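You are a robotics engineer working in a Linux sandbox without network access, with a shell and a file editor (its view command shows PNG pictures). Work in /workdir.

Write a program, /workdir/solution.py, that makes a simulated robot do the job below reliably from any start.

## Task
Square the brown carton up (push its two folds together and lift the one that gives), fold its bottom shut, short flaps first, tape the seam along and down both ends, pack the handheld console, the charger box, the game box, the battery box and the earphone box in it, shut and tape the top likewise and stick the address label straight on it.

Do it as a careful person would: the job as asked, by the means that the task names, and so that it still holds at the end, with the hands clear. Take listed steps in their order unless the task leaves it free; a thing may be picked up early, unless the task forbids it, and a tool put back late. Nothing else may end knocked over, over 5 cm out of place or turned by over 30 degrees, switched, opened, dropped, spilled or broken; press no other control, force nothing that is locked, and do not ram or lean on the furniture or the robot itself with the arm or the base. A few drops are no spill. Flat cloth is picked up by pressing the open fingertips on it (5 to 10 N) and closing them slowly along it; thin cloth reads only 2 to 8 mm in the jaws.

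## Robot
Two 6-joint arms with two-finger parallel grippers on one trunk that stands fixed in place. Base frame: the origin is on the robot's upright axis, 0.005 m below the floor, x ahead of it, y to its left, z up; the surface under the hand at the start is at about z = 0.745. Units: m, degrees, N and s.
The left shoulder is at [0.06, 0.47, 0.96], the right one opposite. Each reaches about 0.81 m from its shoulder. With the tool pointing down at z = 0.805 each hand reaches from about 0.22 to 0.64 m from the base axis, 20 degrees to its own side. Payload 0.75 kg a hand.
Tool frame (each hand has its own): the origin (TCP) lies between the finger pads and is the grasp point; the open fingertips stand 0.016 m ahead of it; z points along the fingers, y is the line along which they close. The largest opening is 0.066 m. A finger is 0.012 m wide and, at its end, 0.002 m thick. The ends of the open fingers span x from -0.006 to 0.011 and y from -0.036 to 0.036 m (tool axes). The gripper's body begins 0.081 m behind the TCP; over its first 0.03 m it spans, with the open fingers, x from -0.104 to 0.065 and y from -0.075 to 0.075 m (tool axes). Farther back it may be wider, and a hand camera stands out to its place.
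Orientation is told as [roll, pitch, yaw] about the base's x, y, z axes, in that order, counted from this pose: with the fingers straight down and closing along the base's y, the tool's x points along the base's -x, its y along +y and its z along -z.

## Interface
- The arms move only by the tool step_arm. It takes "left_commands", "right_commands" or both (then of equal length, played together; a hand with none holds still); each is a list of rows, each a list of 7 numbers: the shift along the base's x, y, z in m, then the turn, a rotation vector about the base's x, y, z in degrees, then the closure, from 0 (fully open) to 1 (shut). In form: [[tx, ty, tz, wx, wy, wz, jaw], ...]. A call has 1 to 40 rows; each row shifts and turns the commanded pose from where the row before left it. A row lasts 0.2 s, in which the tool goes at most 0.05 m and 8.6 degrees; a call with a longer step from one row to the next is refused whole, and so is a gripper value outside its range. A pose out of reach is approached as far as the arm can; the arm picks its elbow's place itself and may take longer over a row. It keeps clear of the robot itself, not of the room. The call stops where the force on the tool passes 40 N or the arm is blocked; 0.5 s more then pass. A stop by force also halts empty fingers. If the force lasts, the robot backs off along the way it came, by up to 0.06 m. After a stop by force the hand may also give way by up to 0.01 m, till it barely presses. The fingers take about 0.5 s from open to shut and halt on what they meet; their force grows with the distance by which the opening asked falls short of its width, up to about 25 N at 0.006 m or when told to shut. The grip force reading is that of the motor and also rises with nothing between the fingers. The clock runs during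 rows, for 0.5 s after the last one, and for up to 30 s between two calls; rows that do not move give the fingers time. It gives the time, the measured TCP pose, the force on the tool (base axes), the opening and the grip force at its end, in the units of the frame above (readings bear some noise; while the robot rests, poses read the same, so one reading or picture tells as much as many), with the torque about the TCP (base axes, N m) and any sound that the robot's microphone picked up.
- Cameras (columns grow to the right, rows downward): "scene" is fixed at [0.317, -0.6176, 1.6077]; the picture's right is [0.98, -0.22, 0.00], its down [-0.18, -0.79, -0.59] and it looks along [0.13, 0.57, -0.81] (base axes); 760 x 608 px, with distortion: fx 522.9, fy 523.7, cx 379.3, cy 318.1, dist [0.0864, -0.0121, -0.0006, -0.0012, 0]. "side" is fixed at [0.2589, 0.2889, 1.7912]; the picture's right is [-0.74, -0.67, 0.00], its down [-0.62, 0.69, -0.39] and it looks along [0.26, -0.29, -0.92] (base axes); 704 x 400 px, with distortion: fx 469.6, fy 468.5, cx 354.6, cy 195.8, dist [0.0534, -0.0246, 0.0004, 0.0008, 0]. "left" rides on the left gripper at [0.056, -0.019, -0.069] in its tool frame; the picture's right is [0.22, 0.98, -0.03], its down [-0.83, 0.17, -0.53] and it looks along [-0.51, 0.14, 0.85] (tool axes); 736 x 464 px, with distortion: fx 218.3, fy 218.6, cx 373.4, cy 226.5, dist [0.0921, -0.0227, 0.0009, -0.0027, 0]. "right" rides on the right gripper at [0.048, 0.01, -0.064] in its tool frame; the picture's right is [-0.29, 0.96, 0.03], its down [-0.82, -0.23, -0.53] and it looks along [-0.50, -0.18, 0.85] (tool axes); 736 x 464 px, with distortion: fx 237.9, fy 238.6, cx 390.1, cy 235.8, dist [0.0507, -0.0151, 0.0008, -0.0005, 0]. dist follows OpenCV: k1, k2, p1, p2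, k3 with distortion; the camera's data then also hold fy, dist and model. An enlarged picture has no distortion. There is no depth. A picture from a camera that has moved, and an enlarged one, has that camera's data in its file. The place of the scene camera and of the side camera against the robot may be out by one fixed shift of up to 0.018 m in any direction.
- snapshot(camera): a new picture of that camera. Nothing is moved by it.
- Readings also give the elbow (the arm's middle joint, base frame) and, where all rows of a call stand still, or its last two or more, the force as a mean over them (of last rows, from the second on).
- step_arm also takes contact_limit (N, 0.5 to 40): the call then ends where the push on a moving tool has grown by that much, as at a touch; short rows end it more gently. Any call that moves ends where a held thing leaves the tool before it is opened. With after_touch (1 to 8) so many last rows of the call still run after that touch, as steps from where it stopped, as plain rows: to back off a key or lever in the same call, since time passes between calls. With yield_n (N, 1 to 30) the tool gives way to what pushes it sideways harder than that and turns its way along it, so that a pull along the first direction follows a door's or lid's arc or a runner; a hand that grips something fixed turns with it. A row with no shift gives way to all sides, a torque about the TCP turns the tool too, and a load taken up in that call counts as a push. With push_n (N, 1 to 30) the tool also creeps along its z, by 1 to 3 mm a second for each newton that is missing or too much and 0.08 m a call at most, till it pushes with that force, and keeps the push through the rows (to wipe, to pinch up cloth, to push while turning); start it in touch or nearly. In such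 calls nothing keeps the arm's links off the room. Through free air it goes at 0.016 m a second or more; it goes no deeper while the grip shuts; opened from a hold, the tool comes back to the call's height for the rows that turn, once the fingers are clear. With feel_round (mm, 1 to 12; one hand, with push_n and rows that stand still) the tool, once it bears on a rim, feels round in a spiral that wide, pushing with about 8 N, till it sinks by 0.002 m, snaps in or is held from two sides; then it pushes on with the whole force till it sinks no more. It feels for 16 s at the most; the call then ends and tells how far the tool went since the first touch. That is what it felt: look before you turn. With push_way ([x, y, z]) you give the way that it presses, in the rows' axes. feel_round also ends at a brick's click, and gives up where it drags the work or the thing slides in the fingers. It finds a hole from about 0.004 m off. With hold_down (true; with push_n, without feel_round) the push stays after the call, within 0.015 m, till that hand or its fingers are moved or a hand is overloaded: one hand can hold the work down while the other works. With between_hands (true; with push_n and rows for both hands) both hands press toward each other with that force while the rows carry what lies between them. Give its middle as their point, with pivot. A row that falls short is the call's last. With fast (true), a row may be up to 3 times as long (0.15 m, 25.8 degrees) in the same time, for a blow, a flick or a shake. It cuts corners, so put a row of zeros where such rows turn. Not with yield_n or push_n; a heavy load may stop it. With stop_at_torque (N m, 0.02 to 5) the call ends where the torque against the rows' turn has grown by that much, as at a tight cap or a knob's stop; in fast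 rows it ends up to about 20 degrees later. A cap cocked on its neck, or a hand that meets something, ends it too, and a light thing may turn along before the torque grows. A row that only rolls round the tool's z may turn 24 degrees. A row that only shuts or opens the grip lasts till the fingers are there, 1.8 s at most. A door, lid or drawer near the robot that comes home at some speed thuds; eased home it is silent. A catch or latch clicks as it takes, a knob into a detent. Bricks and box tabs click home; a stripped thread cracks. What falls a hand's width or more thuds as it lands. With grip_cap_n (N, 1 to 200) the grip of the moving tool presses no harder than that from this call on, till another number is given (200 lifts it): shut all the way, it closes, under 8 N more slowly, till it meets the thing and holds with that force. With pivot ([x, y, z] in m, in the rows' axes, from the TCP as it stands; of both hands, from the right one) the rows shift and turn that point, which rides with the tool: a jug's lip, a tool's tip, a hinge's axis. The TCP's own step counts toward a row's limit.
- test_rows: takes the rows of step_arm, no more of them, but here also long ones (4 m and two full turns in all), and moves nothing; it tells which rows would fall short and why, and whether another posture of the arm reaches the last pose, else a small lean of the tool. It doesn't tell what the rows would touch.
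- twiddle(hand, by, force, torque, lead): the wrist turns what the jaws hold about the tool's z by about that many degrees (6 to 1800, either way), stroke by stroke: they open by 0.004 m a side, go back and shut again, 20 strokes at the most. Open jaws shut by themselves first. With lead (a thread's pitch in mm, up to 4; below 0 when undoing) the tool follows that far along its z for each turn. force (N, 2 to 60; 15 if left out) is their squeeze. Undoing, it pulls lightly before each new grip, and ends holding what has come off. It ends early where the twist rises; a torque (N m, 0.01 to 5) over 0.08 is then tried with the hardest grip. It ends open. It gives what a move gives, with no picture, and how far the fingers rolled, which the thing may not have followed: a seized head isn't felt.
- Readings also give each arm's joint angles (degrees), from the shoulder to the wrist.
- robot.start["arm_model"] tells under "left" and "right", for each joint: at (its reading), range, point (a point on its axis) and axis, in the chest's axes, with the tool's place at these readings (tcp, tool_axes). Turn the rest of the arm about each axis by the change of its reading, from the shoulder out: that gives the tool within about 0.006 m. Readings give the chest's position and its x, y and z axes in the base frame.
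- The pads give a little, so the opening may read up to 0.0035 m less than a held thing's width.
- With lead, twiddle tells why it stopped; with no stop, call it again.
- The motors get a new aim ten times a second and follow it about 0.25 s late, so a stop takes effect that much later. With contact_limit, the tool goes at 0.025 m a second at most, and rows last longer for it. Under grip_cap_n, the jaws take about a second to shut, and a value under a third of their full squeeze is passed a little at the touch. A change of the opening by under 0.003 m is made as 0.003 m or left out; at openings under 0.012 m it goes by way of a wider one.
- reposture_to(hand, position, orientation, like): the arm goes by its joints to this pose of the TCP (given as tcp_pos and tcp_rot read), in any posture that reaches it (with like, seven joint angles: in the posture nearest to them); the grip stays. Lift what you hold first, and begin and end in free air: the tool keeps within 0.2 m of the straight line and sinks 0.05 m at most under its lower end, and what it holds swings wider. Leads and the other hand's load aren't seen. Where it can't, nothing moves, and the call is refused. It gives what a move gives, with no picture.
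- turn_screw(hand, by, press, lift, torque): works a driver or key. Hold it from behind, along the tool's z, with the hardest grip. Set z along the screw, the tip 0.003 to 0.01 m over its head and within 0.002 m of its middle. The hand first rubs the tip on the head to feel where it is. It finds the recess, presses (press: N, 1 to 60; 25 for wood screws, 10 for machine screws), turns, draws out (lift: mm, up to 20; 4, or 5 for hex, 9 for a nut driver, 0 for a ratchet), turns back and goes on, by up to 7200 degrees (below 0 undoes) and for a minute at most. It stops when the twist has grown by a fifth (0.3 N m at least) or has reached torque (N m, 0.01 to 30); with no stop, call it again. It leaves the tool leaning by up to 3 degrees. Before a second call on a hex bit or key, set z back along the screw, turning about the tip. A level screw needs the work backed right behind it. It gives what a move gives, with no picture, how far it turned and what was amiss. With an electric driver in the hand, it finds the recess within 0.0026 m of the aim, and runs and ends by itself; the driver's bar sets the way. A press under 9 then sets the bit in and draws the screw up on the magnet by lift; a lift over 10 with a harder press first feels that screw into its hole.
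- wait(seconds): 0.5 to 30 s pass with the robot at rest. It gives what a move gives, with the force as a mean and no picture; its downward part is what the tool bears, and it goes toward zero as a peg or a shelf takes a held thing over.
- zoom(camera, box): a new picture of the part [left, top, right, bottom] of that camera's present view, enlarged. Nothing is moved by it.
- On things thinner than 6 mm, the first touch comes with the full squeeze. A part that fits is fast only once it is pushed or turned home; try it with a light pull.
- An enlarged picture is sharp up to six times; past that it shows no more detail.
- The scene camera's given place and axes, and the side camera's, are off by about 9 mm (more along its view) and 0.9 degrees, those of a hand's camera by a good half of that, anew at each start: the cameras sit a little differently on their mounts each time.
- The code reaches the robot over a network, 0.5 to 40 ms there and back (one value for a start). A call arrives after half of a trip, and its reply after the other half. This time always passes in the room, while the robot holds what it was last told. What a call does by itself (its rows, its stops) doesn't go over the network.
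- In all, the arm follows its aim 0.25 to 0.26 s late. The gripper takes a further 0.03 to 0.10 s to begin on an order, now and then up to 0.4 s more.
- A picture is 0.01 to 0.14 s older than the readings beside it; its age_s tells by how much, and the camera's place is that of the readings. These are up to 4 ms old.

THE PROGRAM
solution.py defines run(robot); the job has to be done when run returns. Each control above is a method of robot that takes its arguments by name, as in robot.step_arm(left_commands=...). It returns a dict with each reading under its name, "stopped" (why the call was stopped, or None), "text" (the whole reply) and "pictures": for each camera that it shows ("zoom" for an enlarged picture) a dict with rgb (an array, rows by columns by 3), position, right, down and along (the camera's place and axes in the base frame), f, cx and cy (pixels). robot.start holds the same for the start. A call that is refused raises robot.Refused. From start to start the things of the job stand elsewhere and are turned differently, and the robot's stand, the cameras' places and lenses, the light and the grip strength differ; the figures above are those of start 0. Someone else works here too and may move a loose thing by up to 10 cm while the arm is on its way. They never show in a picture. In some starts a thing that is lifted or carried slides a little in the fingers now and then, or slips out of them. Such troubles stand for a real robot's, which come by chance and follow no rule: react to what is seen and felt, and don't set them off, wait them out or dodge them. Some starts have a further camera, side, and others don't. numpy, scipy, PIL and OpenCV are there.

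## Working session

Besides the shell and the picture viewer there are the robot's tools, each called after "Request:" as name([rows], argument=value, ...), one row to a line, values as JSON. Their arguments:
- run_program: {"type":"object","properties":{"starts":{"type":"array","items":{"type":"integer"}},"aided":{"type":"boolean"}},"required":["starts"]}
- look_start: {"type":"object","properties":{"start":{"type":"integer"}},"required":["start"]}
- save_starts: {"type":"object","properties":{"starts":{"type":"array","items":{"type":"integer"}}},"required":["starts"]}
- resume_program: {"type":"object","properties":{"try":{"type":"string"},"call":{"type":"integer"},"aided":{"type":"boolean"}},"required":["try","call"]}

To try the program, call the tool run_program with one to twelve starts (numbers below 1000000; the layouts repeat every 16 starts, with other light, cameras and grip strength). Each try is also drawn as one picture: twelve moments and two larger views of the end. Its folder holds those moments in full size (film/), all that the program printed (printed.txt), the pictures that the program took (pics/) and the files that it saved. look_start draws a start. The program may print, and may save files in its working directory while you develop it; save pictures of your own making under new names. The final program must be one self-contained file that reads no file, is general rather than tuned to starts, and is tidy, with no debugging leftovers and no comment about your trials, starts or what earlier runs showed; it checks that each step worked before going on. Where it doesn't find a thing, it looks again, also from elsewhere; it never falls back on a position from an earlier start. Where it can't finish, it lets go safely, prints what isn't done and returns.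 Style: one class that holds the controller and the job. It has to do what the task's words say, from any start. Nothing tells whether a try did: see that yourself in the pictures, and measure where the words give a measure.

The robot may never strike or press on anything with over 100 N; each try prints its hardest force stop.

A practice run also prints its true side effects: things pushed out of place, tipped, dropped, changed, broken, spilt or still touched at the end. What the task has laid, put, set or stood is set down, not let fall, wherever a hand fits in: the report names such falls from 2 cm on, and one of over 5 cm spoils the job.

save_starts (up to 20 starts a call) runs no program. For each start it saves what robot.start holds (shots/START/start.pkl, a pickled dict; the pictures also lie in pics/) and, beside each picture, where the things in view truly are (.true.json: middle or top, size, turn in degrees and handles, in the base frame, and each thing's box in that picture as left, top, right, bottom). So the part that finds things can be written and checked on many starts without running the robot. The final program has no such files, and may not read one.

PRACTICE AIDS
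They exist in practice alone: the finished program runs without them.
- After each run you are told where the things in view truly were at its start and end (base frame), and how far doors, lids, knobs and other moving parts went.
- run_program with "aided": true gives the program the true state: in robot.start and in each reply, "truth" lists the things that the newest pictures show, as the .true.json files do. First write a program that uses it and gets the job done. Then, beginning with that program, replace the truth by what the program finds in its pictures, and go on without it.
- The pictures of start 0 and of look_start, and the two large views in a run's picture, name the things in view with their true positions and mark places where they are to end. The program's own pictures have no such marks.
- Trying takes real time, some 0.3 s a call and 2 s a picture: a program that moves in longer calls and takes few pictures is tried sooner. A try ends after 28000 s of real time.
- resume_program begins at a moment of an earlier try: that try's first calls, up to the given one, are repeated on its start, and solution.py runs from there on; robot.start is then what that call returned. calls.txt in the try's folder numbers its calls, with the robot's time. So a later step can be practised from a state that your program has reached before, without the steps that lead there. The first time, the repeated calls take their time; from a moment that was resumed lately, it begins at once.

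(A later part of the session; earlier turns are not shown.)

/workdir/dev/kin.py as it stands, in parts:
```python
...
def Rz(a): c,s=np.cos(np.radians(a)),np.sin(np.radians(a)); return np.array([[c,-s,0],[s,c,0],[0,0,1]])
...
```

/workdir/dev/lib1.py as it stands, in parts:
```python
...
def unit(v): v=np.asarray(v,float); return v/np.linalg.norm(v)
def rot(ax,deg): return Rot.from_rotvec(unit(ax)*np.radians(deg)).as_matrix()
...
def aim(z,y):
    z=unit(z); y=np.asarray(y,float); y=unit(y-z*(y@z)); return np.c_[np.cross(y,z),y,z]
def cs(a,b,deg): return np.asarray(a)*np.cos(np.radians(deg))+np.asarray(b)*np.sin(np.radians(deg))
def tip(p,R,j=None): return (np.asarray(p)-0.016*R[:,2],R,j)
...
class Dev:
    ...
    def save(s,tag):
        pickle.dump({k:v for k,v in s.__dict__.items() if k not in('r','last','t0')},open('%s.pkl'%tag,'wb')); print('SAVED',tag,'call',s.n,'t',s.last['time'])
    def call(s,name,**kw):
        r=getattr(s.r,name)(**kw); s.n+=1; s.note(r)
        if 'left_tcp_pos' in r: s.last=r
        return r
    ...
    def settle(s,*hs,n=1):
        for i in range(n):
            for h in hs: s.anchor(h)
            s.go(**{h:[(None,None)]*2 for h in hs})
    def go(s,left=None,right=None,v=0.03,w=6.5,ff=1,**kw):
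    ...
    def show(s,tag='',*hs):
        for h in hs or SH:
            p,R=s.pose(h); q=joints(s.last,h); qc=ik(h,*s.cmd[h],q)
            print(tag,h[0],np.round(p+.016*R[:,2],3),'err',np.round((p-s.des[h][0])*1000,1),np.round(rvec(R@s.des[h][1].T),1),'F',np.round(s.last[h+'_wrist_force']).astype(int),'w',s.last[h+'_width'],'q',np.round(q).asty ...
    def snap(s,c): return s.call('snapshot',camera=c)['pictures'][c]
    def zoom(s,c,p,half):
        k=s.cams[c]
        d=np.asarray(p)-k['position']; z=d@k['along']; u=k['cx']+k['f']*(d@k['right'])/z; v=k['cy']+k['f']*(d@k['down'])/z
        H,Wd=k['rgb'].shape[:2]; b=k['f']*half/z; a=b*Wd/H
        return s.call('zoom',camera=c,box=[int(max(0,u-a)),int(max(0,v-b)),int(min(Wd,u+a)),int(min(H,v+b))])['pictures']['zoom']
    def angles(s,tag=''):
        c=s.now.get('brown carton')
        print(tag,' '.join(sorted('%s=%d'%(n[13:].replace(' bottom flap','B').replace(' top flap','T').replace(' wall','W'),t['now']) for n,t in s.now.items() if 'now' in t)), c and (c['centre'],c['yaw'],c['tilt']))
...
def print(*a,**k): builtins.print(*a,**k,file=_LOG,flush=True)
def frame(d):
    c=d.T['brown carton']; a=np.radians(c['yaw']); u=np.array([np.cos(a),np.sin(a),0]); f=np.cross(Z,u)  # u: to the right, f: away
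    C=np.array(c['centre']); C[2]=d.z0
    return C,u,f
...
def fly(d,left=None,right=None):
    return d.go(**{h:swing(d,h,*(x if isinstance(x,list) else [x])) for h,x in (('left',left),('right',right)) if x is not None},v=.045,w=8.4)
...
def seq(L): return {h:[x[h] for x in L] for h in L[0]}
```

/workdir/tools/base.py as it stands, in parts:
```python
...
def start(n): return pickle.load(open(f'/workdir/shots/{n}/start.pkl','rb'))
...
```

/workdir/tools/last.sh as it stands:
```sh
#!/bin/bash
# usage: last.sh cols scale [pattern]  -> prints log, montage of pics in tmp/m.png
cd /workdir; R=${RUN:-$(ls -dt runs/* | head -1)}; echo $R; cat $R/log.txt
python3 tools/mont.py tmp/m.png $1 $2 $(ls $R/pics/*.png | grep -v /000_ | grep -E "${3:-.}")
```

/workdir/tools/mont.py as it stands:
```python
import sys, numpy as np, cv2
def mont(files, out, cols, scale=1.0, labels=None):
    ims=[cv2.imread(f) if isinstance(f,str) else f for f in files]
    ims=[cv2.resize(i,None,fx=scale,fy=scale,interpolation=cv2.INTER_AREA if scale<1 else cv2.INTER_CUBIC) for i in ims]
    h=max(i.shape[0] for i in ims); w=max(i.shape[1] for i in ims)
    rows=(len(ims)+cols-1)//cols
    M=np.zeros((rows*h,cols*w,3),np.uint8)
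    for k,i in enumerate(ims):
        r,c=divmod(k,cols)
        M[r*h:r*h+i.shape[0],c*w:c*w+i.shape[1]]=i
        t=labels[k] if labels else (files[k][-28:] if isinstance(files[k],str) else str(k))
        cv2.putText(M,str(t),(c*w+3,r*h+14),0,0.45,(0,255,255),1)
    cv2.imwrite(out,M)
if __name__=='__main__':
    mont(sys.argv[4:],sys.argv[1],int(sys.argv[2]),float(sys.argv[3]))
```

View /workdir/tmp/m.png

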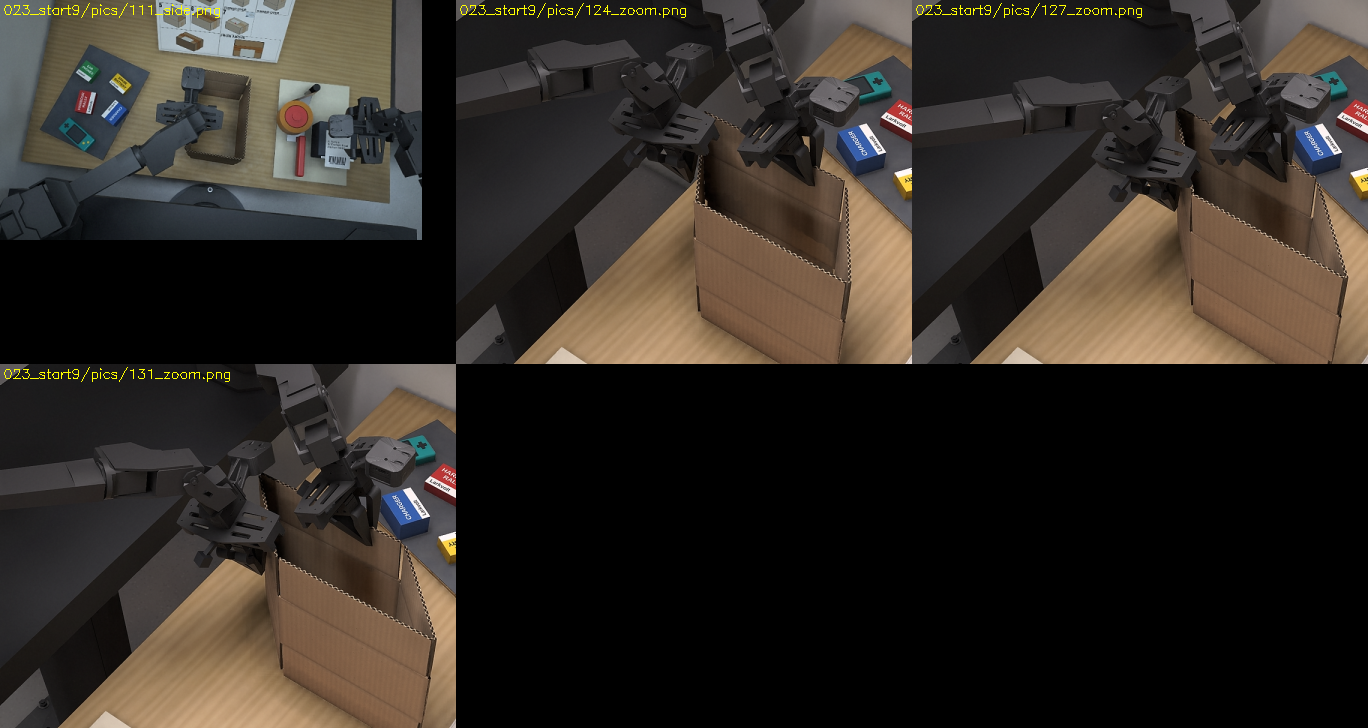

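```bash
cd /workdir
cat >> dev/lib1.py <<'E'
def notch(h,Hg,e,a,r=.055,back=0.,tau=None,gap=.002):
    """upper fingertip on the flap at angle a, lower one just outside the wall"""
    T=r*cs(Z,e,a)-.003*cs(e,-Z,a); ins=T@e+gap
    if tau is None: tau=max(35,np.degrees(np.arccos(np.clip(ins/.068,.26,1))))
    z=cs(-Z,e,tau); up=cs(e,Z,tau); R=aim(z,up if h=='right' else -up)
    return tip(Hg+T-.034*up-back*e,R,0)
E
cat > dev/e15.py <<'E'
def run(robot):
    d=Dev(robot,'022_start9/a')
    C,u,f=frame(d); p,RL=d.des['left'];  P=p+.016*RL[:,2]; E=C+.125*f
    d.go(left=[tip(E+rot(u,-a)@(P-E)-a/90*.26*f+h*Z+a/90*.05*Y,rot(u,-a)@RL) for a,h in ((15,0),(40,0),(65,.01),(90,.05))],v=.02)
    R=Rz(-12)@rot(u,-92)@RL; Q=np.array([.355,0,d.z0+.225])
    d.go(left=[tip(Q+.04*Z,R)],v=.02); d.go(left=tip(Q,R),v=.01); d.go(left=[(None,None,0)]*3+[tip(Q+.045*Z+.03*Y,R)]); d.angles(); d.snap('side')
    A,B=[np.array(d.T['brown carton %s bottom flap'%n]['pivot']) for n in('left','right')]; e=unit(B-A); print(A,B)
    N=lambda a,**k:dict(left=notch('left',A,e,a,**k),right=notch('right',B,-e,a,**k))
    fly(d,left=[tip(Q+.06*Z+.2*Y,R),N(0,back=.03)['left']],right=N(0,back=.03)['right']); d.settle('left','right'); d.show(); d.save('a'); a0=0
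    for a1 in (20,-5,45,0,90,20,120,30,135,20):
        d.go(**seq([N(a) for a in np.linspace(a0,a1,int(abs(a1-a0)/10)+1)])); a0=a1; d.angles(a1); print(d.last['left_wrist_force'],d.last['right_wrist_force'])
        if a1>=45: d.zoom('scene',(A+B)/2,.25); d.show()
    d.call('wait',seconds=10); d.angles(); d.save('b')
E
cat dev/lib1.py dev/e15.py > solution.py; python3 tools/dry.py 9 022_start9/a 2>&1 | tail -1
```

```text
dry ok, 43 s
```

Request:
resume_program(try="022_start9", call=72, aided=true)

```text
start 9: the program ran to its end; ended at 164 s after 22 calls; force stops 0; side effects: pk carton is still touched; pk carton left bottom is still touched; picture: runs/024_start9/film.png
truly, at the start (base frame, m): brown carton middle [0.445, 0.083, 0.742], turned -89.0 degrees; handheld console middle [0.365, 0.463, 0.758], turned -125.0 degrees; brown carton inside top [0.4, 0.082, 0.819], turned -89.0 degrees; charger box middle [0.446, 0.345, 0.766], turned 147.0 degrees; game box middle [0.476, 0.452, 0.758], turned -5.0 degrees; battery box middle [0.55, 0.344, 0.759], turned -125.0 degrees; earphone box middle [0.582, 0.459, 0.762], turned -120.0 degrees; address label middle [0.39, -0.376, 0.823], turned -91.0 degrees; brown carton back bottom flap middle [0.359, -0.069, 0.751], turned to 0.0 degrees (shut 90.0, open 0.0); brown carton right bottom flap middle [0.363, -0.104, 0.744], turned to -0.0 degrees (shut 90.0, open 0.0); brown carton back wall middle [0.448, -0.067, 0.751], turned to 178.0 degrees (shut 90.0, open 0.0); brown carton front bottom flap middle [0.356, 0.081, 0.742], turned to 0.0 degrees (shut 90.0, open 0.0); brown carton right wall middle [0.448, -0.102, 0.744], turned to 2.0 degrees (shut 90.0, open 0.0); brown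 carton left bottom flap middle [0.359, 0.116, 0.748], turned to 0.0 degrees (shut 90.0, open 0.0); brown carton left wall middle [0.444, 0.118, 0.748], turned to 2.0 degrees (shut 90.0, open 0.0); brown carton back top flap middle [0.536, -0.065, 0.751], turned to 0.0 degrees (shut 90.0, open 0.0)
truly, at the end (base frame, m): brown carton middle [0.235, 0.028, 0.866], turned -56.0 degrees; handheld console middle [0.365, 0.463, 0.758], turned -125.0 degrees; brown carton inside top [0.294, 0.069, 0.918], turned -56.0 degrees; charger box middle [0.446, 0.345, 0.766], turned 147.0 degrees; game box middle [0.476, 0.452, 0.758], turned -5.0 degrees; battery box middle [0.55, 0.344, 0.759], turned -125.0 degrees; earphone box middle [0.582, 0.459, 0.762], turned -120.0 degrees; address label middle [0.39, -0.376, 0.823], turned -91.0 degrees; brown carton left bottom flap middle [0.241, 0.103, 0.956], turned to 5.1 degrees (shut 90.0, open 0.0); brown carton left wall middle [0.248, 0.111, 0.872], turned to 47.2 degrees (shut 90.0, open 0.0); brown carton right bottom flap middle [0.366, -0.074, 0.956], turned to 8.2 degrees (shut 90.0, open 0.0); brown carton front bottom flap middle [0.227, 0.023, 0.954], turned to -1.6 degrees (shut 90.0, open 0.0); brown carton right wall middle [0.372, -0.074, 0.872], turned to 47.2 degrees (shut 90.0, open 0.0); brown carton back bottom flap middle [0.381, 0.005, 0.966], turned to -4.5 degrees (shut 90.0, open 0.0); brown carton left top flap middle [0.255, 0.116, 0.787], turned to 0.4 degrees (shut 90.0, open 0.0); brown carton back wall middle [0.386, 0.008, 0.877], turned to 132.8 degrees (shut 90.0, open 0.0)
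truly, parts that move: brown carton back bottom flap turns from 90 (shut) to 0 (open) degrees: 0 at the start, -17.3 to 1.4 on the way, -4.5 at the end; brown carton right bottom flap turns from 90 (shut) to 0 (open) degrees: -0 at the start, -0 to 30.8 on the way, 8.2 at the end; brown carton back wall turns from 90 (shut) to 0 (open) degrees: 178 at the start, 91.8 to 178 on the way, 132.8 at the end; brown carton front bottom flap turns from 90 (shut) to 0 (open) degrees: 0 at the start, -11.3 to 0 on the way, -1.6 at the end; brown carton right wall turns from 90 (shut) to 0 (open) degrees: 2 at the start, 2 to 88.2 on the way, 47.2 at the end; brown carton left bottom flap turns from 90 (shut) to 0 (open) degrees: 0 at the start, 0 to 22.3 on the way, 5.1 at the end; brown carton left wall turns from 90 (shut) to 0 (open) degrees: 2 at the start, 2 to 88.2 on the way, 47.2 at the end; brown carton back top flap turns from 90 (shut) to 0 (open) degrees: 0 at the start, 0 to 0 on the way, 0 at the end
```

```bash
cd /workdir && tools/last.sh 3 .6
```

```text
runs/024_start9
 backB=-1 backW=93 frontB=0 leftB=0 leftW=86 rightB=0 rightW=86 ([0.203, 0.01, 0.861], -92.0, 88)
[0.282 0.115 0.911] [ 0.273 -0.109  0.91 ]
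 l [0.283 0.156 0.933] err [-1.2 -1.2 -0.5] [-0.3  0.5  0.3] F [1 0 3] w 0.066 q [ -25    8  141 -102   66   59] dq [-0.1 -0.6 -0.1 -0.4 -0.3  0.5]
 r [ 0.273 -0.15   0.935] err [1.2 0.7 2.6] [ 0.4 -0.5  0. ] F [-1  1 -6] w 0.066 q [ 29   6 146 111  63 -63] dq [ 0.2  2.2  1.1  1.8  0.6 -2.8]
SAVED a call 79 t 126.2
20 backB=-1 backW=94 frontB=0 leftB=13 leftW=85 rightB=19 rightT=0 rightW=85 ([0.205, 0.013, 0.861], -93.0, 88)
[-6.0, 18.9, 6.5] [-5.5, -18.5, 7.1]
-5 backB=-1 frontB=0 leftB=1 leftT=0 leftW=85 rightB=5 rightT=0 rightW=85 ([0.204, 0.012, 0.861], -92.0, 88)
[6.6, -3.6, -4.9] [5.1, 4.6, -4.7]
45 backB=-17 backW=124 frontB=-11 leftB=22 leftW=55 rightB=30 rightT=-7 rightW=55 ([0.198, 0.035, 0.859], -78.0, 86)
[0.7, 8.7, -0.9] [-0.3, -9.5, 2.4]
 l [0.287 0.099 0.931] err [5.4 1.4 6.7] [-1.1 -0.2  1.3] F [ 1  9 -1] w 0.0658 q [-40   4 129 -86  40  29] dq [ 0.8  0.3  0.5 -1.  -0.   0.4]
 r [ 0.279 -0.092  0.935] err [ 4.7 -0.  11.5] [ 1.5 -1.2 -0.2] F [  0 -10   2] w 0.066 q [ 44   2 131  92  35 -31] dq [-0.7  0.6  1.2  3.8  0.5 -4.2]
0 backB=-4 backW=114 frontB=-1 leftB=7 leftW=65 rightB=12 rightT=1 rightW=65 ([0.197, 0.027, 0.86], -79.0, 87)
[5.4, -4.2, -3.8] [5.3, 4.4, -4.5]
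90 backB=-6 backW=161 frontB=-3 leftB=4 leftW=18 rightB=8 rightT=0 rightW=18 ([0.222, 0.052, 0.867], -65.0, 90)
[-1.4, 5.2, 2.7] [-2.4, -4.2, 5.6]
 l [0.281 0.088 0.895] err [ 0.1 -0.   0.9] [-0.3  0.   0.4] F [-1  5  3] w 0.066 q [-49   8 118 -44  35 -14] dq [ 0.2 -1.  -0.1  0.1 -0.2 -0.4]
 r [ 0.274 -0.081  0.899] err [-0.3  0.7  5.6] [ 0.8 -0.6  0.4] F [-2 -4  6] w 0.066 q [ 52   6 120  43  30  20] dq [-0.1 -1.   0.8  2.2 -1.3 -2.3]
20 backB=-4 backW=132 frontB=-1 leftB=5 leftT=0 leftW=47 rightB=8 rightW=47 ([0.222, 0.036, 0.869], -63.0, 83)
[0.7, -1.2, 3.9] [0.0, 2.6, 2.8]
120 backB=-5 backW=161 frontB=-3 leftB=4 leftT=0 leftW=18 rightB=6 rightW=18 ([0.228, 0.046, 0.866], -61.0, 90)
[0.5, -0.9, 3.4] [2.4, -4.0, 25.7]
 l [0.282 0.09  0.867] err [ 0.6 -1.9  2.9] [-0.3 -0.2  0.3] F [ 0 -1  3] w 0.066 q [-46  11 124 -67  31  11] dq [-0.4 -1.  -0.6  0.5 -0.3 -0.9]
 r [ 0.288 -0.077  0.898] err [13.   7.8 34.9] [ 4.1 -2.6 -1.3] F [ 2 -4 26] w 0.066 q [ 48   7 125  73  26 -11] dq [-0.5 -3.4 -1.   4.3 -0.4 -3. ]
30 backB=-4 backW=136 frontB=-1 leftB=4 leftT=0 leftW=43 rightB=8 rightW=43 ([0.219, 0.035, 0.867], -65.0, 83)
[0.7, -1.5, 3.5] [0.6, 1.3, 3.2]
135 backW=150 frontT=0 leftB=4 leftT=0 leftW=29 rightB=7 rightT=0 rightW=29 ([0.22, 0.034, 0.866], -65.0, 87)
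[1.6, -0.4, 3.8] [-0.2, 1.0, 4.5]
 l [0.28  0.094 0.848] err [-0.9 -1.8 -0.4] [-0.3  0.   0.1] F [2 0 4] w 0.066 q [-43  16 130 -96  36  44] dq [-0.4 -0.6 -0.3 -0.7 -0.4  0.6]
 r [ 0.273 -0.088  0.85 ] err [-0.5  1.7  3.3] [ 0.3 -0.8  0.6] F [0 1 4] w 0.066 q [ 46  14 132 106  33 -48] dq [ 0.5 -0.2  0.1  2.9 -0.1 -3.3]
20 backB=-4 backW=132 frontB=-1 leftB=5 leftT=0 leftW=47 rightB=8 rightW=47 ([0.235, 0.028, 0.866], -56.0, 84)
[1.3, -1.1, 2.9] [0.6, 1.5, 3.8]
 backB=-4 backW=132 frontB=-1 leftB=5 leftT=0 leftW=47 rightB=8 rightW=47 ([0.235, 0.028, 0.866], -56.0, 84)
SAVED b call 94 t 164.3
```

View /workdir/tmp/m.png

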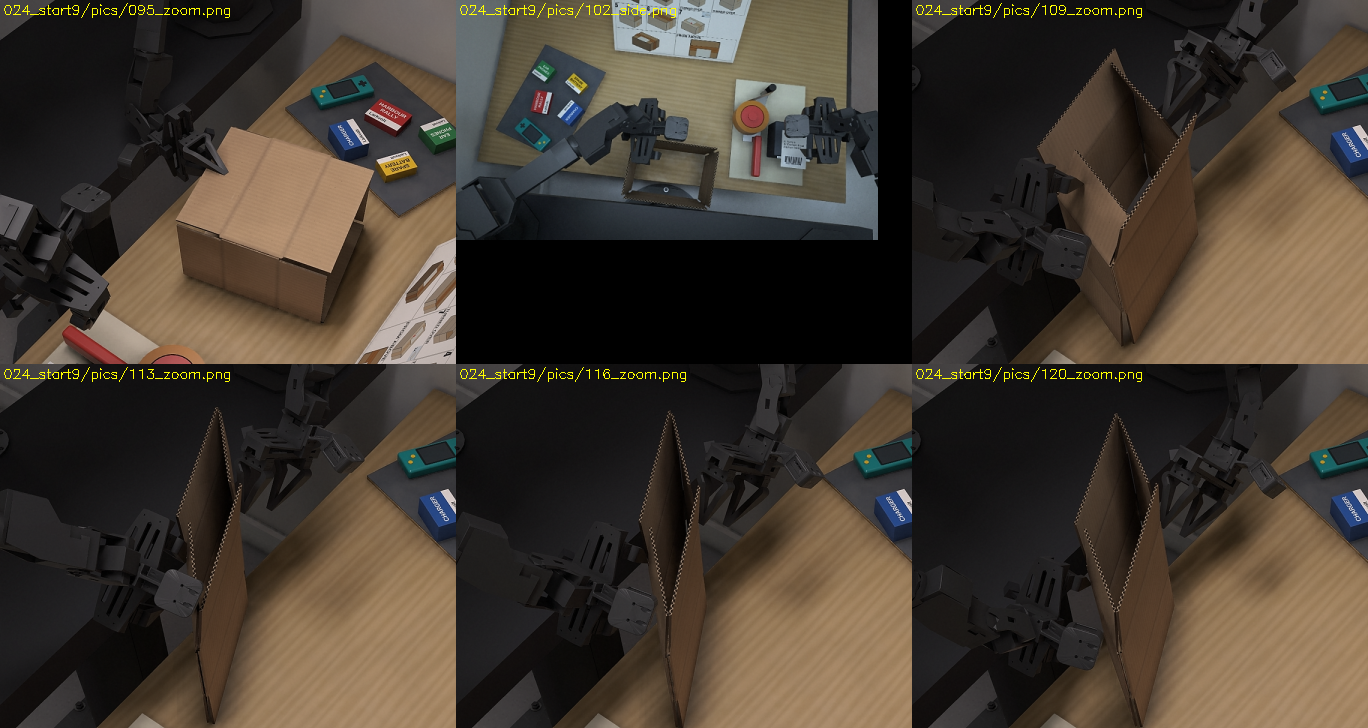

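```bash
cd /workdir && cat >> dev/lib1.py <<'E'
def across(Hg,e,a,r=.058,tau=60,j=0):
    T=r*cs(Z,e,a)-.005*cs(e,-Z,a); return tip(Hg+T,aim(cs(-Z,e,tau),np.cross(Z,e)),j)
def along(h,Hg,e,a,r=.055,tau=25):
    T=r*cs(Z,e,a)-.002*cs(e,-Z,a); return tip(Hg+T,aim(cs(-Z,e,tau),e if h=='right' else -e),1)
E
cat > dev/e15.py <<'E'
def run(robot):
    d=Dev(robot,'022_start9/a')
    C,u,f=frame(d); p,RL=d.des['left'];  P=p+.016*RL[:,2]; E=C+.125*f
    d.go(left=[tip(E+rot(u,-a)@(P-E)-a/90*.26*f+h*Z+a/90*.05*Y,rot(u,-a)@RL) for a,h in ((15,0),(40,0),(65,.01),(90,.03))],v=.02)
    R=Rz(-12)@rot(u,-92)@RL; Q=np.array([.485,.04,d.z0+.225])
    d.go(left=[tip(Q+.03*Z,R)],v=.02); d.go(left=tip(Q,R),v=.01); d.go(left=[(None,None,0)]*3+[tip(Q+.045*Z+.03*Y,R)]); d.angles(); d.snap('side')
    A,B=[np.array(d.T['brown carton %s bottom flap'%n]['pivot']) for n in('left','right')]; e=unit(B-A); print(A,B)
    N=lambda a,**k:dict(left=across(A,e,a,**k),right=across(B,-e,a,**k))
    fly(d,left=[tip(Q+.06*Z+.2*Y,R),N(-25)['left']],right=N(-25)['right']); d.settle('left','right'); d.show(); d.save('a'); a0=-10
    def test(L,a0):
      for a1 in L:
        d.go(**seq([N(a) for a in np.linspace(a0,a1,int(abs(a1-a0)/10)+1)])); a0=a1; d.angles(a1); print(d.last['left_wrist_force'],d.last['right_wrist_force'])
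        if a1>=90: d.zoom('scene',(A+B)/2,.25); d.show()
    test((20,-10,45,0,70,10,95,20),-10)
    d.call('wait',seconds=10); d.angles(); d.save('b')
    N=lambda a,**k:dict(left=along('left',A,e,a,**k),right=along('right',B,-e,a,**k))
    fly(d,**N(0,r=.08)); fly(d,**N(20)); test((110,30,135,30),20)
    d.call('wait',seconds=10); d.angles(); d.save('c')
E
cat dev/lib1.py dev/e15.py > solution.py; python3 tools/dry.py 9 022_start9/a 2>&1 | tail -1
```

```text
dry ok, 42 s
```

Request:
resume_program(try="022_start9", call=72, aided=true)

```text
start 9: the program ran to its end; ended at 175 s after 26 calls; force stops 0; side effects: none; picture: runs/025_start9/film.png
truly, at the start (base frame, m): brown carton middle [0.445, 0.083, 0.742], turned -89.0 degrees; handheld console middle [0.365, 0.463, 0.758], turned -125.0 degrees; brown carton inside top [0.4, 0.082, 0.819], turned -89.0 degrees; charger box middle [0.446, 0.345, 0.766], turned 147.0 degrees; game box middle [0.476, 0.452, 0.758], turned -5.0 degrees; battery box middle [0.55, 0.344, 0.759], turned -125.0 degrees; earphone box middle [0.582, 0.459, 0.762], turned -120.0 degrees; address label middle [0.39, -0.376, 0.823], turned -91.0 degrees; brown carton back bottom flap middle [0.359, -0.069, 0.751], turned to 0.0 degrees (shut 90.0, open 0.0); brown carton right bottom flap middle [0.363, -0.104, 0.744], turned to -0.0 degrees (shut 90.0, open 0.0); brown carton back wall middle [0.448, -0.067, 0.751], turned to 178.0 degrees (shut 90.0, open 0.0); brown carton front bottom flap middle [0.356, 0.081, 0.742], turned to 0.0 degrees (shut 90.0, open 0.0); brown carton right wall middle [0.448, -0.102, 0.744], turned to 2.0 degrees (shut 90.0, open 0.0); brown carton left bottom flap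 middle [0.359, 0.116, 0.748], turned to 0.0 degrees (shut 90.0, open 0.0); brown carton left wall middle [0.444, 0.118, 0.748], turned to 2.0 degrees (shut 90.0, open 0.0); brown carton back top flap middle [0.536, -0.065, 0.751], turned to 0.0 degrees (shut 90.0, open 0.0)
truly, at the end (base frame, m): brown carton middle [0.333, 0.055, 0.867], turned -89.0 degrees; handheld console middle [0.365, 0.463, 0.758], turned -125.0 degrees; brown carton inside top [0.41, 0.057, 0.911], turned -89.0 degrees; charger box middle [0.446, 0.345, 0.766], turned 147.0 degrees; game box middle [0.476, 0.452, 0.758], turned -5.0 degrees; battery box middle [0.55, 0.344, 0.759], turned -125.0 degrees; earphone box middle [0.582, 0.459, 0.762], turned -120.0 degrees; address label middle [0.39, -0.376, 0.823], turned -91.0 degrees; brown carton left bottom flap middle [0.407, 0.131, 0.93], turned to 64.5 degrees (shut 90.0, open 0.0); brown carton right bottom flap middle [0.413, -0.022, 0.927], turned to 69.8 degrees (shut 90.0, open 0.0); brown carton right wall middle [0.413, -0.058, 0.867], turned to 87.4 degrees (shut 90.0, open 0.0); brown carton left wall middle [0.408, 0.166, 0.867], turned to 87.4 degrees (shut 90.0, open 0.0); brown carton front bottom flap middle [0.332, 0.055, 0.955], turned to -1.5 degrees (shut 90.0, open 0.0); brown carton back bottom flap middle [0.488, 0.052, 0.955], turned to -1.4 degrees (shut 90.0, open 0.0); brown carton back wall middle [0.487, 0.052, 0.867], turned to 92.6 degrees (shut 90.0, open 0.0); brown carton right top flap middle [0.412, -0.058, 0.782], turned to 0.1 degrees (shut 90.0, open 0.0)
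truly, parts that move: brown carton back bottom flap turns from 90 (shut) to 0 (open) degrees: 0 at the start, -2.1 to 0.9 on the way, -1.4 at the end; brown carton right bottom flap turns from 90 (shut) to 0 (open) degrees: -0 at the start, -0 to 131.8 on the way, 69.8 at the end; brown carton back wall turns from 90 (shut) to 0 (open) degrees: 178 at the start, 91.9 to 178 on the way, 92.6 at the end; brown carton front bottom flap turns from 90 (shut) to 0 (open) degrees: 0 at the start, -1.8 to 0 on the way, -1.5 at the end; brown carton right wall turns from 90 (shut) to 0 (open) degrees: 2 at the start, 2 to 88.1 on the way, 87.4 at the end; brown carton left bottom flap turns from 90 (shut) to 0 (open) degrees: 0 at the start, 0 to 124.1 on the way, 64.5 at the end; brown carton left wall turns from 90 (shut) to 0 (open) degrees: 2 at the start, 2 to 88.1 on the way, 87.4 at the end; brown carton back top flap turns from 90 (shut) to 0 (open) degrees: 0 at the start, 0 to 0 on the way, 0 at the end
```

```bash
cd /workdir && tools/last.sh 3 .6
```

```text
runs/025_start9
 backB=-1 backW=93 frontB=0 leftB=0 leftW=87 rightB=0 rightW=87 ([0.329, 0.05, 0.867], -92.0, 90)
[0.409 0.156 0.913] [ 0.402 -0.068  0.913]
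 l [0.41  0.186 0.963] err [ 0.3  1.  -0.6] [-0.3  0.2  0.5] F [ 8 -2 -2] w 0.066 q [-15  12 113 -71  63 116] dq [-0.4  1.1 -0.3 -0.4 -0.2  0.7]
 r [ 0.402 -0.096  0.963] err [ 0.6  1.4 -0.2] [0.4 0.2 0. ] F [-6 -2  0] w 0.066 q [  29   15  109   77   50 -110] dq [-0.2 -0.4  1.   0.9  0.4 -2. ]
SAVED a call 79 t 122.6
20 backB=-1 backW=93 frontB=0 leftB=16 leftW=86 rightB=15 rightT=0 rightW=86 ([0.332, 0.053, 0.867], -89.0, 90)
[-6.4, 7.3, 1.1] [-6.4, -10.1, 1.5]
-10 backB=-1 backW=94 frontB=0 leftB=3 leftW=86 rightB=3 rightT=0 rightW=86 ([0.332, 0.055, 0.867], -89.0, 90)
[9.1, -2.8, -2.7] [7.6, 5.3, -2.1]
45 backB=-1 backW=94 frontB=0 leftB=39 leftW=85 rightB=43 rightT=0 rightW=85 ([0.333, 0.056, 0.867], -88.0, 90)
[-7.3, 9.6, 2.6] [-5.9, -9.6, 3.2]
0 backB=-1 backW=94 frontB=0 leftB=17 leftW=85 rightB=18 rightT=0 rightW=85 ([0.331, 0.055, 0.867], -89.0, 90)
[7.9, -3.6, -1.4] [7.8, 5.2, -2.0]
70 backB=-2 backW=93 frontB=-1 leftB=68 leftW=86 rightB=71 rightT=0 rightW=86 ([0.334, 0.056, 0.867], -88.0, 90)
[-6.5, 8.8, 4.2] [-6.7, -12.2, 5.3]
10 backB=-1 backW=93 frontB=-1 leftB=32 leftW=86 rightB=34 rightT=0 rightW=86 ([0.332, 0.056, 0.867], -88.0, 90)
[7.0, -3.6, -1.3] [6.1, 6.6, -3.1]
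95 backB=-1 backW=92 frontB=-1 leftB=89 leftW=87 rightB=101 rightT=0 rightW=87 ([0.333, 0.06, 0.867], -88.0, 90)
[1.2, -0.1, 6.1] [3.1, 0.9, 6.3]
 l [0.407 0.098 0.919] err [-0.5  0.6  5.9] [-0.7  0.   0.6] F [1 0 6] w 0.066 q [-28  22 108 -81  52 120] dq [-0.  -1.5 -0.3 -0.5  0.1 -0.1]
 r [ 0.407 -0.009  0.924] err [ 3.1  1.  10.5] [ 1.4 -0.  -0.5] F [3 1 6] w 0.0658 q [  39   27   98   85   42 -112] dq [-0.5 -1.4 -0.1  1.5  1.  -1.3]
20 backB=-1 backW=92 frontB=-1 leftB=45 leftW=87 rightB=51 rightT=0 rightW=87 ([0.332, 0.06, 0.867], -88.0, 90)
[7.2, -4.1, -2.0] [7.0, 5.5, -2.6]
 backB=-1 backW=92 frontB=-1 leftB=45 leftW=87 rightB=51 rightT=0 rightW=87 ([0.332, 0.06, 0.867], -88.0, 90)
SAVED b call 89 t 148.1
110 backB=-1 backW=92 frontB=-1 leftB=103 leftW=87 rightB=111 rightT=0 rightW=87 ([0.334, 0.057, 0.867], -89.0, 90)
[1.2, -0.6, 5.9] [1.0, 0.7, 7.9]
 l [0.409 0.104 0.902] err [1.7 0.6 5.5] [-0.4 -0.6  0.3] F [ 1 -1  6] w 0.0 q [-38  22  91 -25  53 -24] dq [-0.3 -1.3 -0.8  0.3 -0.  -0.4]
 r [ 0.407 -0.014  0.906] err [3.4 1.1 9.6] [ 1.3 -1.  -0.5] F [1 1 8] w 0.0 q [47 32 75 20 54 40] dq [-0.1 -2.2  0.9  0.5 -1.6 -0.8]
30 backB=-1 backW=92 frontB=-1 leftB=52 leftW=87 rightB=57 rightT=0 rightW=87 ([0.333, 0.057, 0.867], -89.0, 90)
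[7.5, -5.4, -0.2] [7.8, 8.1, 0.3]
135 backB=-1 backW=92 frontB=-1 leftB=124 leftW=87 rightB=131 rightT=0 rightW=87 ([0.333, 0.056, 0.867], -89.0, 90)
[3.7, -4.4, 11.5] [9.3, 12.0, 5.1]
 l [0.409 0.113 0.882] err [ 1.3 -2.8  6.3] [-0.8 -1.3 -0.4] F [ 4 -4 12] w 0.0 q [-37  23  95 -27  50 -19] dq [-0.7 -1.4 -0.7  0.1 -0.6  0.5]
 r [ 0.407 -0.02   0.89 ] err [ 3.3  7.3 14.1] [ 2.1 -1.2 -0.8] F [ 9 12  5] w 0.0 q [46 31 79 22 50 37] dq [ 0.4 -0.1  0.   1.  -1.6 -0.4]
30 backB=-1 backW=92 frontB=-1 leftB=64 leftW=87 rightB=69 rightT=0 rightW=87 ([0.333, 0.055, 0.867], -89.0, 90)
[7.4, -6.1, 1.0] [7.9, 8.1, 0.7]
 backB=-1 backW=92 frontB=-1 leftB=64 leftW=87 rightB=69 rightT=0 rightW=87 ([0.333, 0.055, 0.867], -89.0, 90)
SAVED c call 98 t 175.1
```

View /workdir/tmp/m.png

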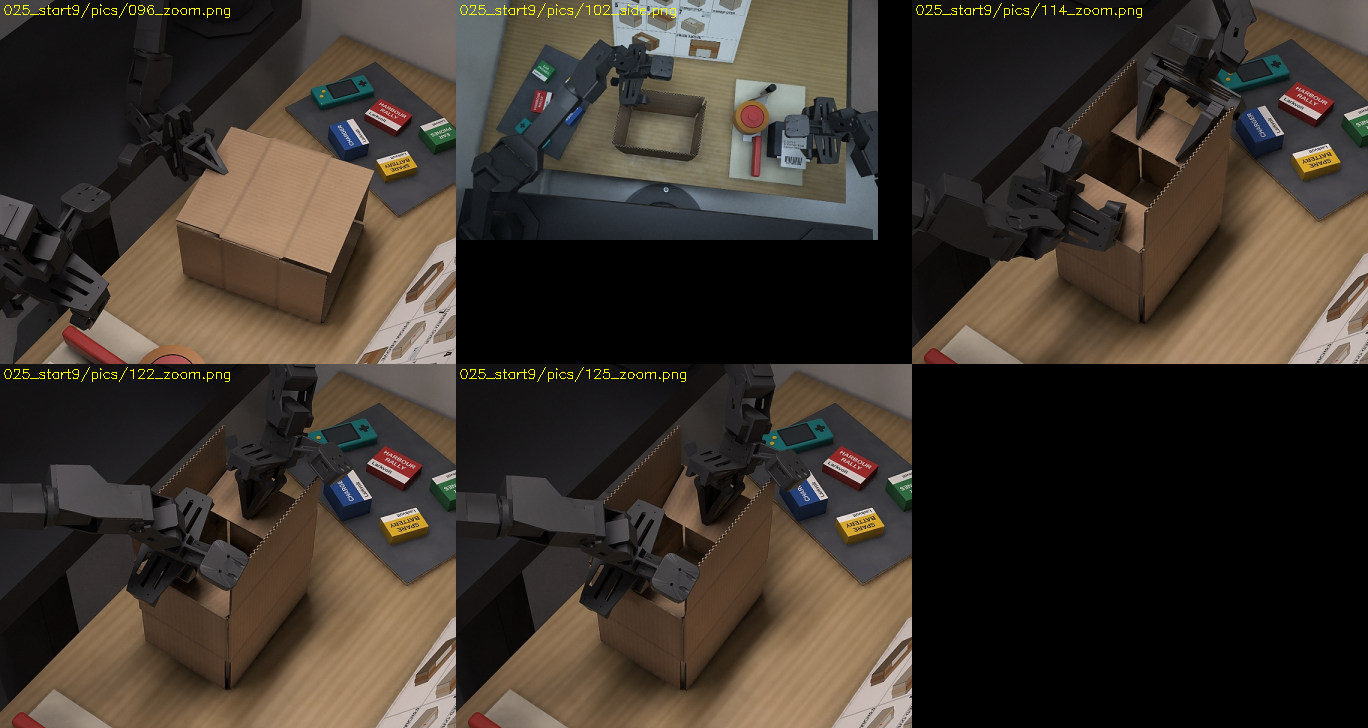

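```bash
cd /workdir
cat > dev/e16.py <<'E'
def run(robot):
    d=Dev(robot,'025_start9/'+('b' if robot.start['time']<160 else 'c'))
    t=d.T['brown carton back bottom flap']; e=unit(t['axis']); e=e*np.sign(-e[1]); Q=np.r_[t['centre'][:2],d.z0+.225]; R=aim(cs(-Z,e,28),np.cross(Z,e))
    fly(d,left=[(d.des['left'][0]+[0,.05,.06],d.des['left'][1]),tip(Q+.05*Z,R,.3)],right=(d.des['right'][0]+[0,-.15,.05],d.des['right'][1])); d.settle('left')
    d.go(left=[tip(Q,R)]+[(None,None,1)]*4+[tip(Q+.02*Z,R)],v=.015); d.angles()
    Q=np.array([.41,.06,d.z0+.225]); R=Rot.from_euler('x',-2,degrees=True).as_matrix()@aim(cs(-Z,X,28),Y)
    d.go(left=tip(Q+.02*Z,R)); d.go(left=[tip(Q,R)]+[(None,None,0)]*3+[tip(Q+.045*Z,R)],v=.012); d.snap('side'); d.angles()
    A,B=[np.array(d.T['brown carton %s bottom flap'%n]['pivot']) for n in('back','front')]; e=unit(B-A); print(A,B)
    N=lambda a,**k:dict(left=across(A,e,a,r=.05,**k),right=across(B,-e,a,r=.05,**k))
    fly(d,left=[tip(Q+.06*Z+.1*Y,R),N(-25)['left']],right=N(-25)['right']); d.settle('left','right'); d.show(); d.save('a'); a0=-10
    for a1 in (10,20,35,60,80,90):
        d.go(**seq([N(a) for a in np.linspace(a0,a1,int(abs(a1-a0)/8)+1)])); a0=a1; d.angles(a1); print(d.last['left_wrist_force'],d.last['right_wrist_force'])
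        if a1 in(20,60,90): d.zoom('scene',(A+B)/2,.2)
    d.show(); d.save('b')
    d.go(**seq([N(a) for a in (70,50,30,10)])); d.angles()
E
cat dev/lib1.py dev/e16.py > solution.py; python3 tools/dry.py 9 025_start9/b 2>&1 | tail -1
```

```text
RuntimeError: unreachable left [0.5255 0.0562 0.9682]
```

```bash
cd /workdir && ls && wc -l dev/*.py tools/*
```

```text
dev
pics
runs
shots
solution.py
start0
tmp
tools
   25 dev/e1.py
   10 dev/e10.py
   15 dev/e11.py
   12 dev/e12.py
   13 dev/e13.py
   10 dev/e14.py
   18 dev/e15.py
   15 dev/e16.py
   20 dev/e2.py
   24 dev/e3.py
   14 dev/e4.py
   16 dev/e5.py
    7 dev/e6.py
    8 dev/e7.py
   12 dev/e8.py
   11 dev/e9.py
   25 dev/kin.py
   60 dev/lib0.py
  158 dev/lib1.py
   48 tools/base.py
   26 tools/dry.py
    4 tools/last.sh
   15 tools/mont.py
  566 total
```

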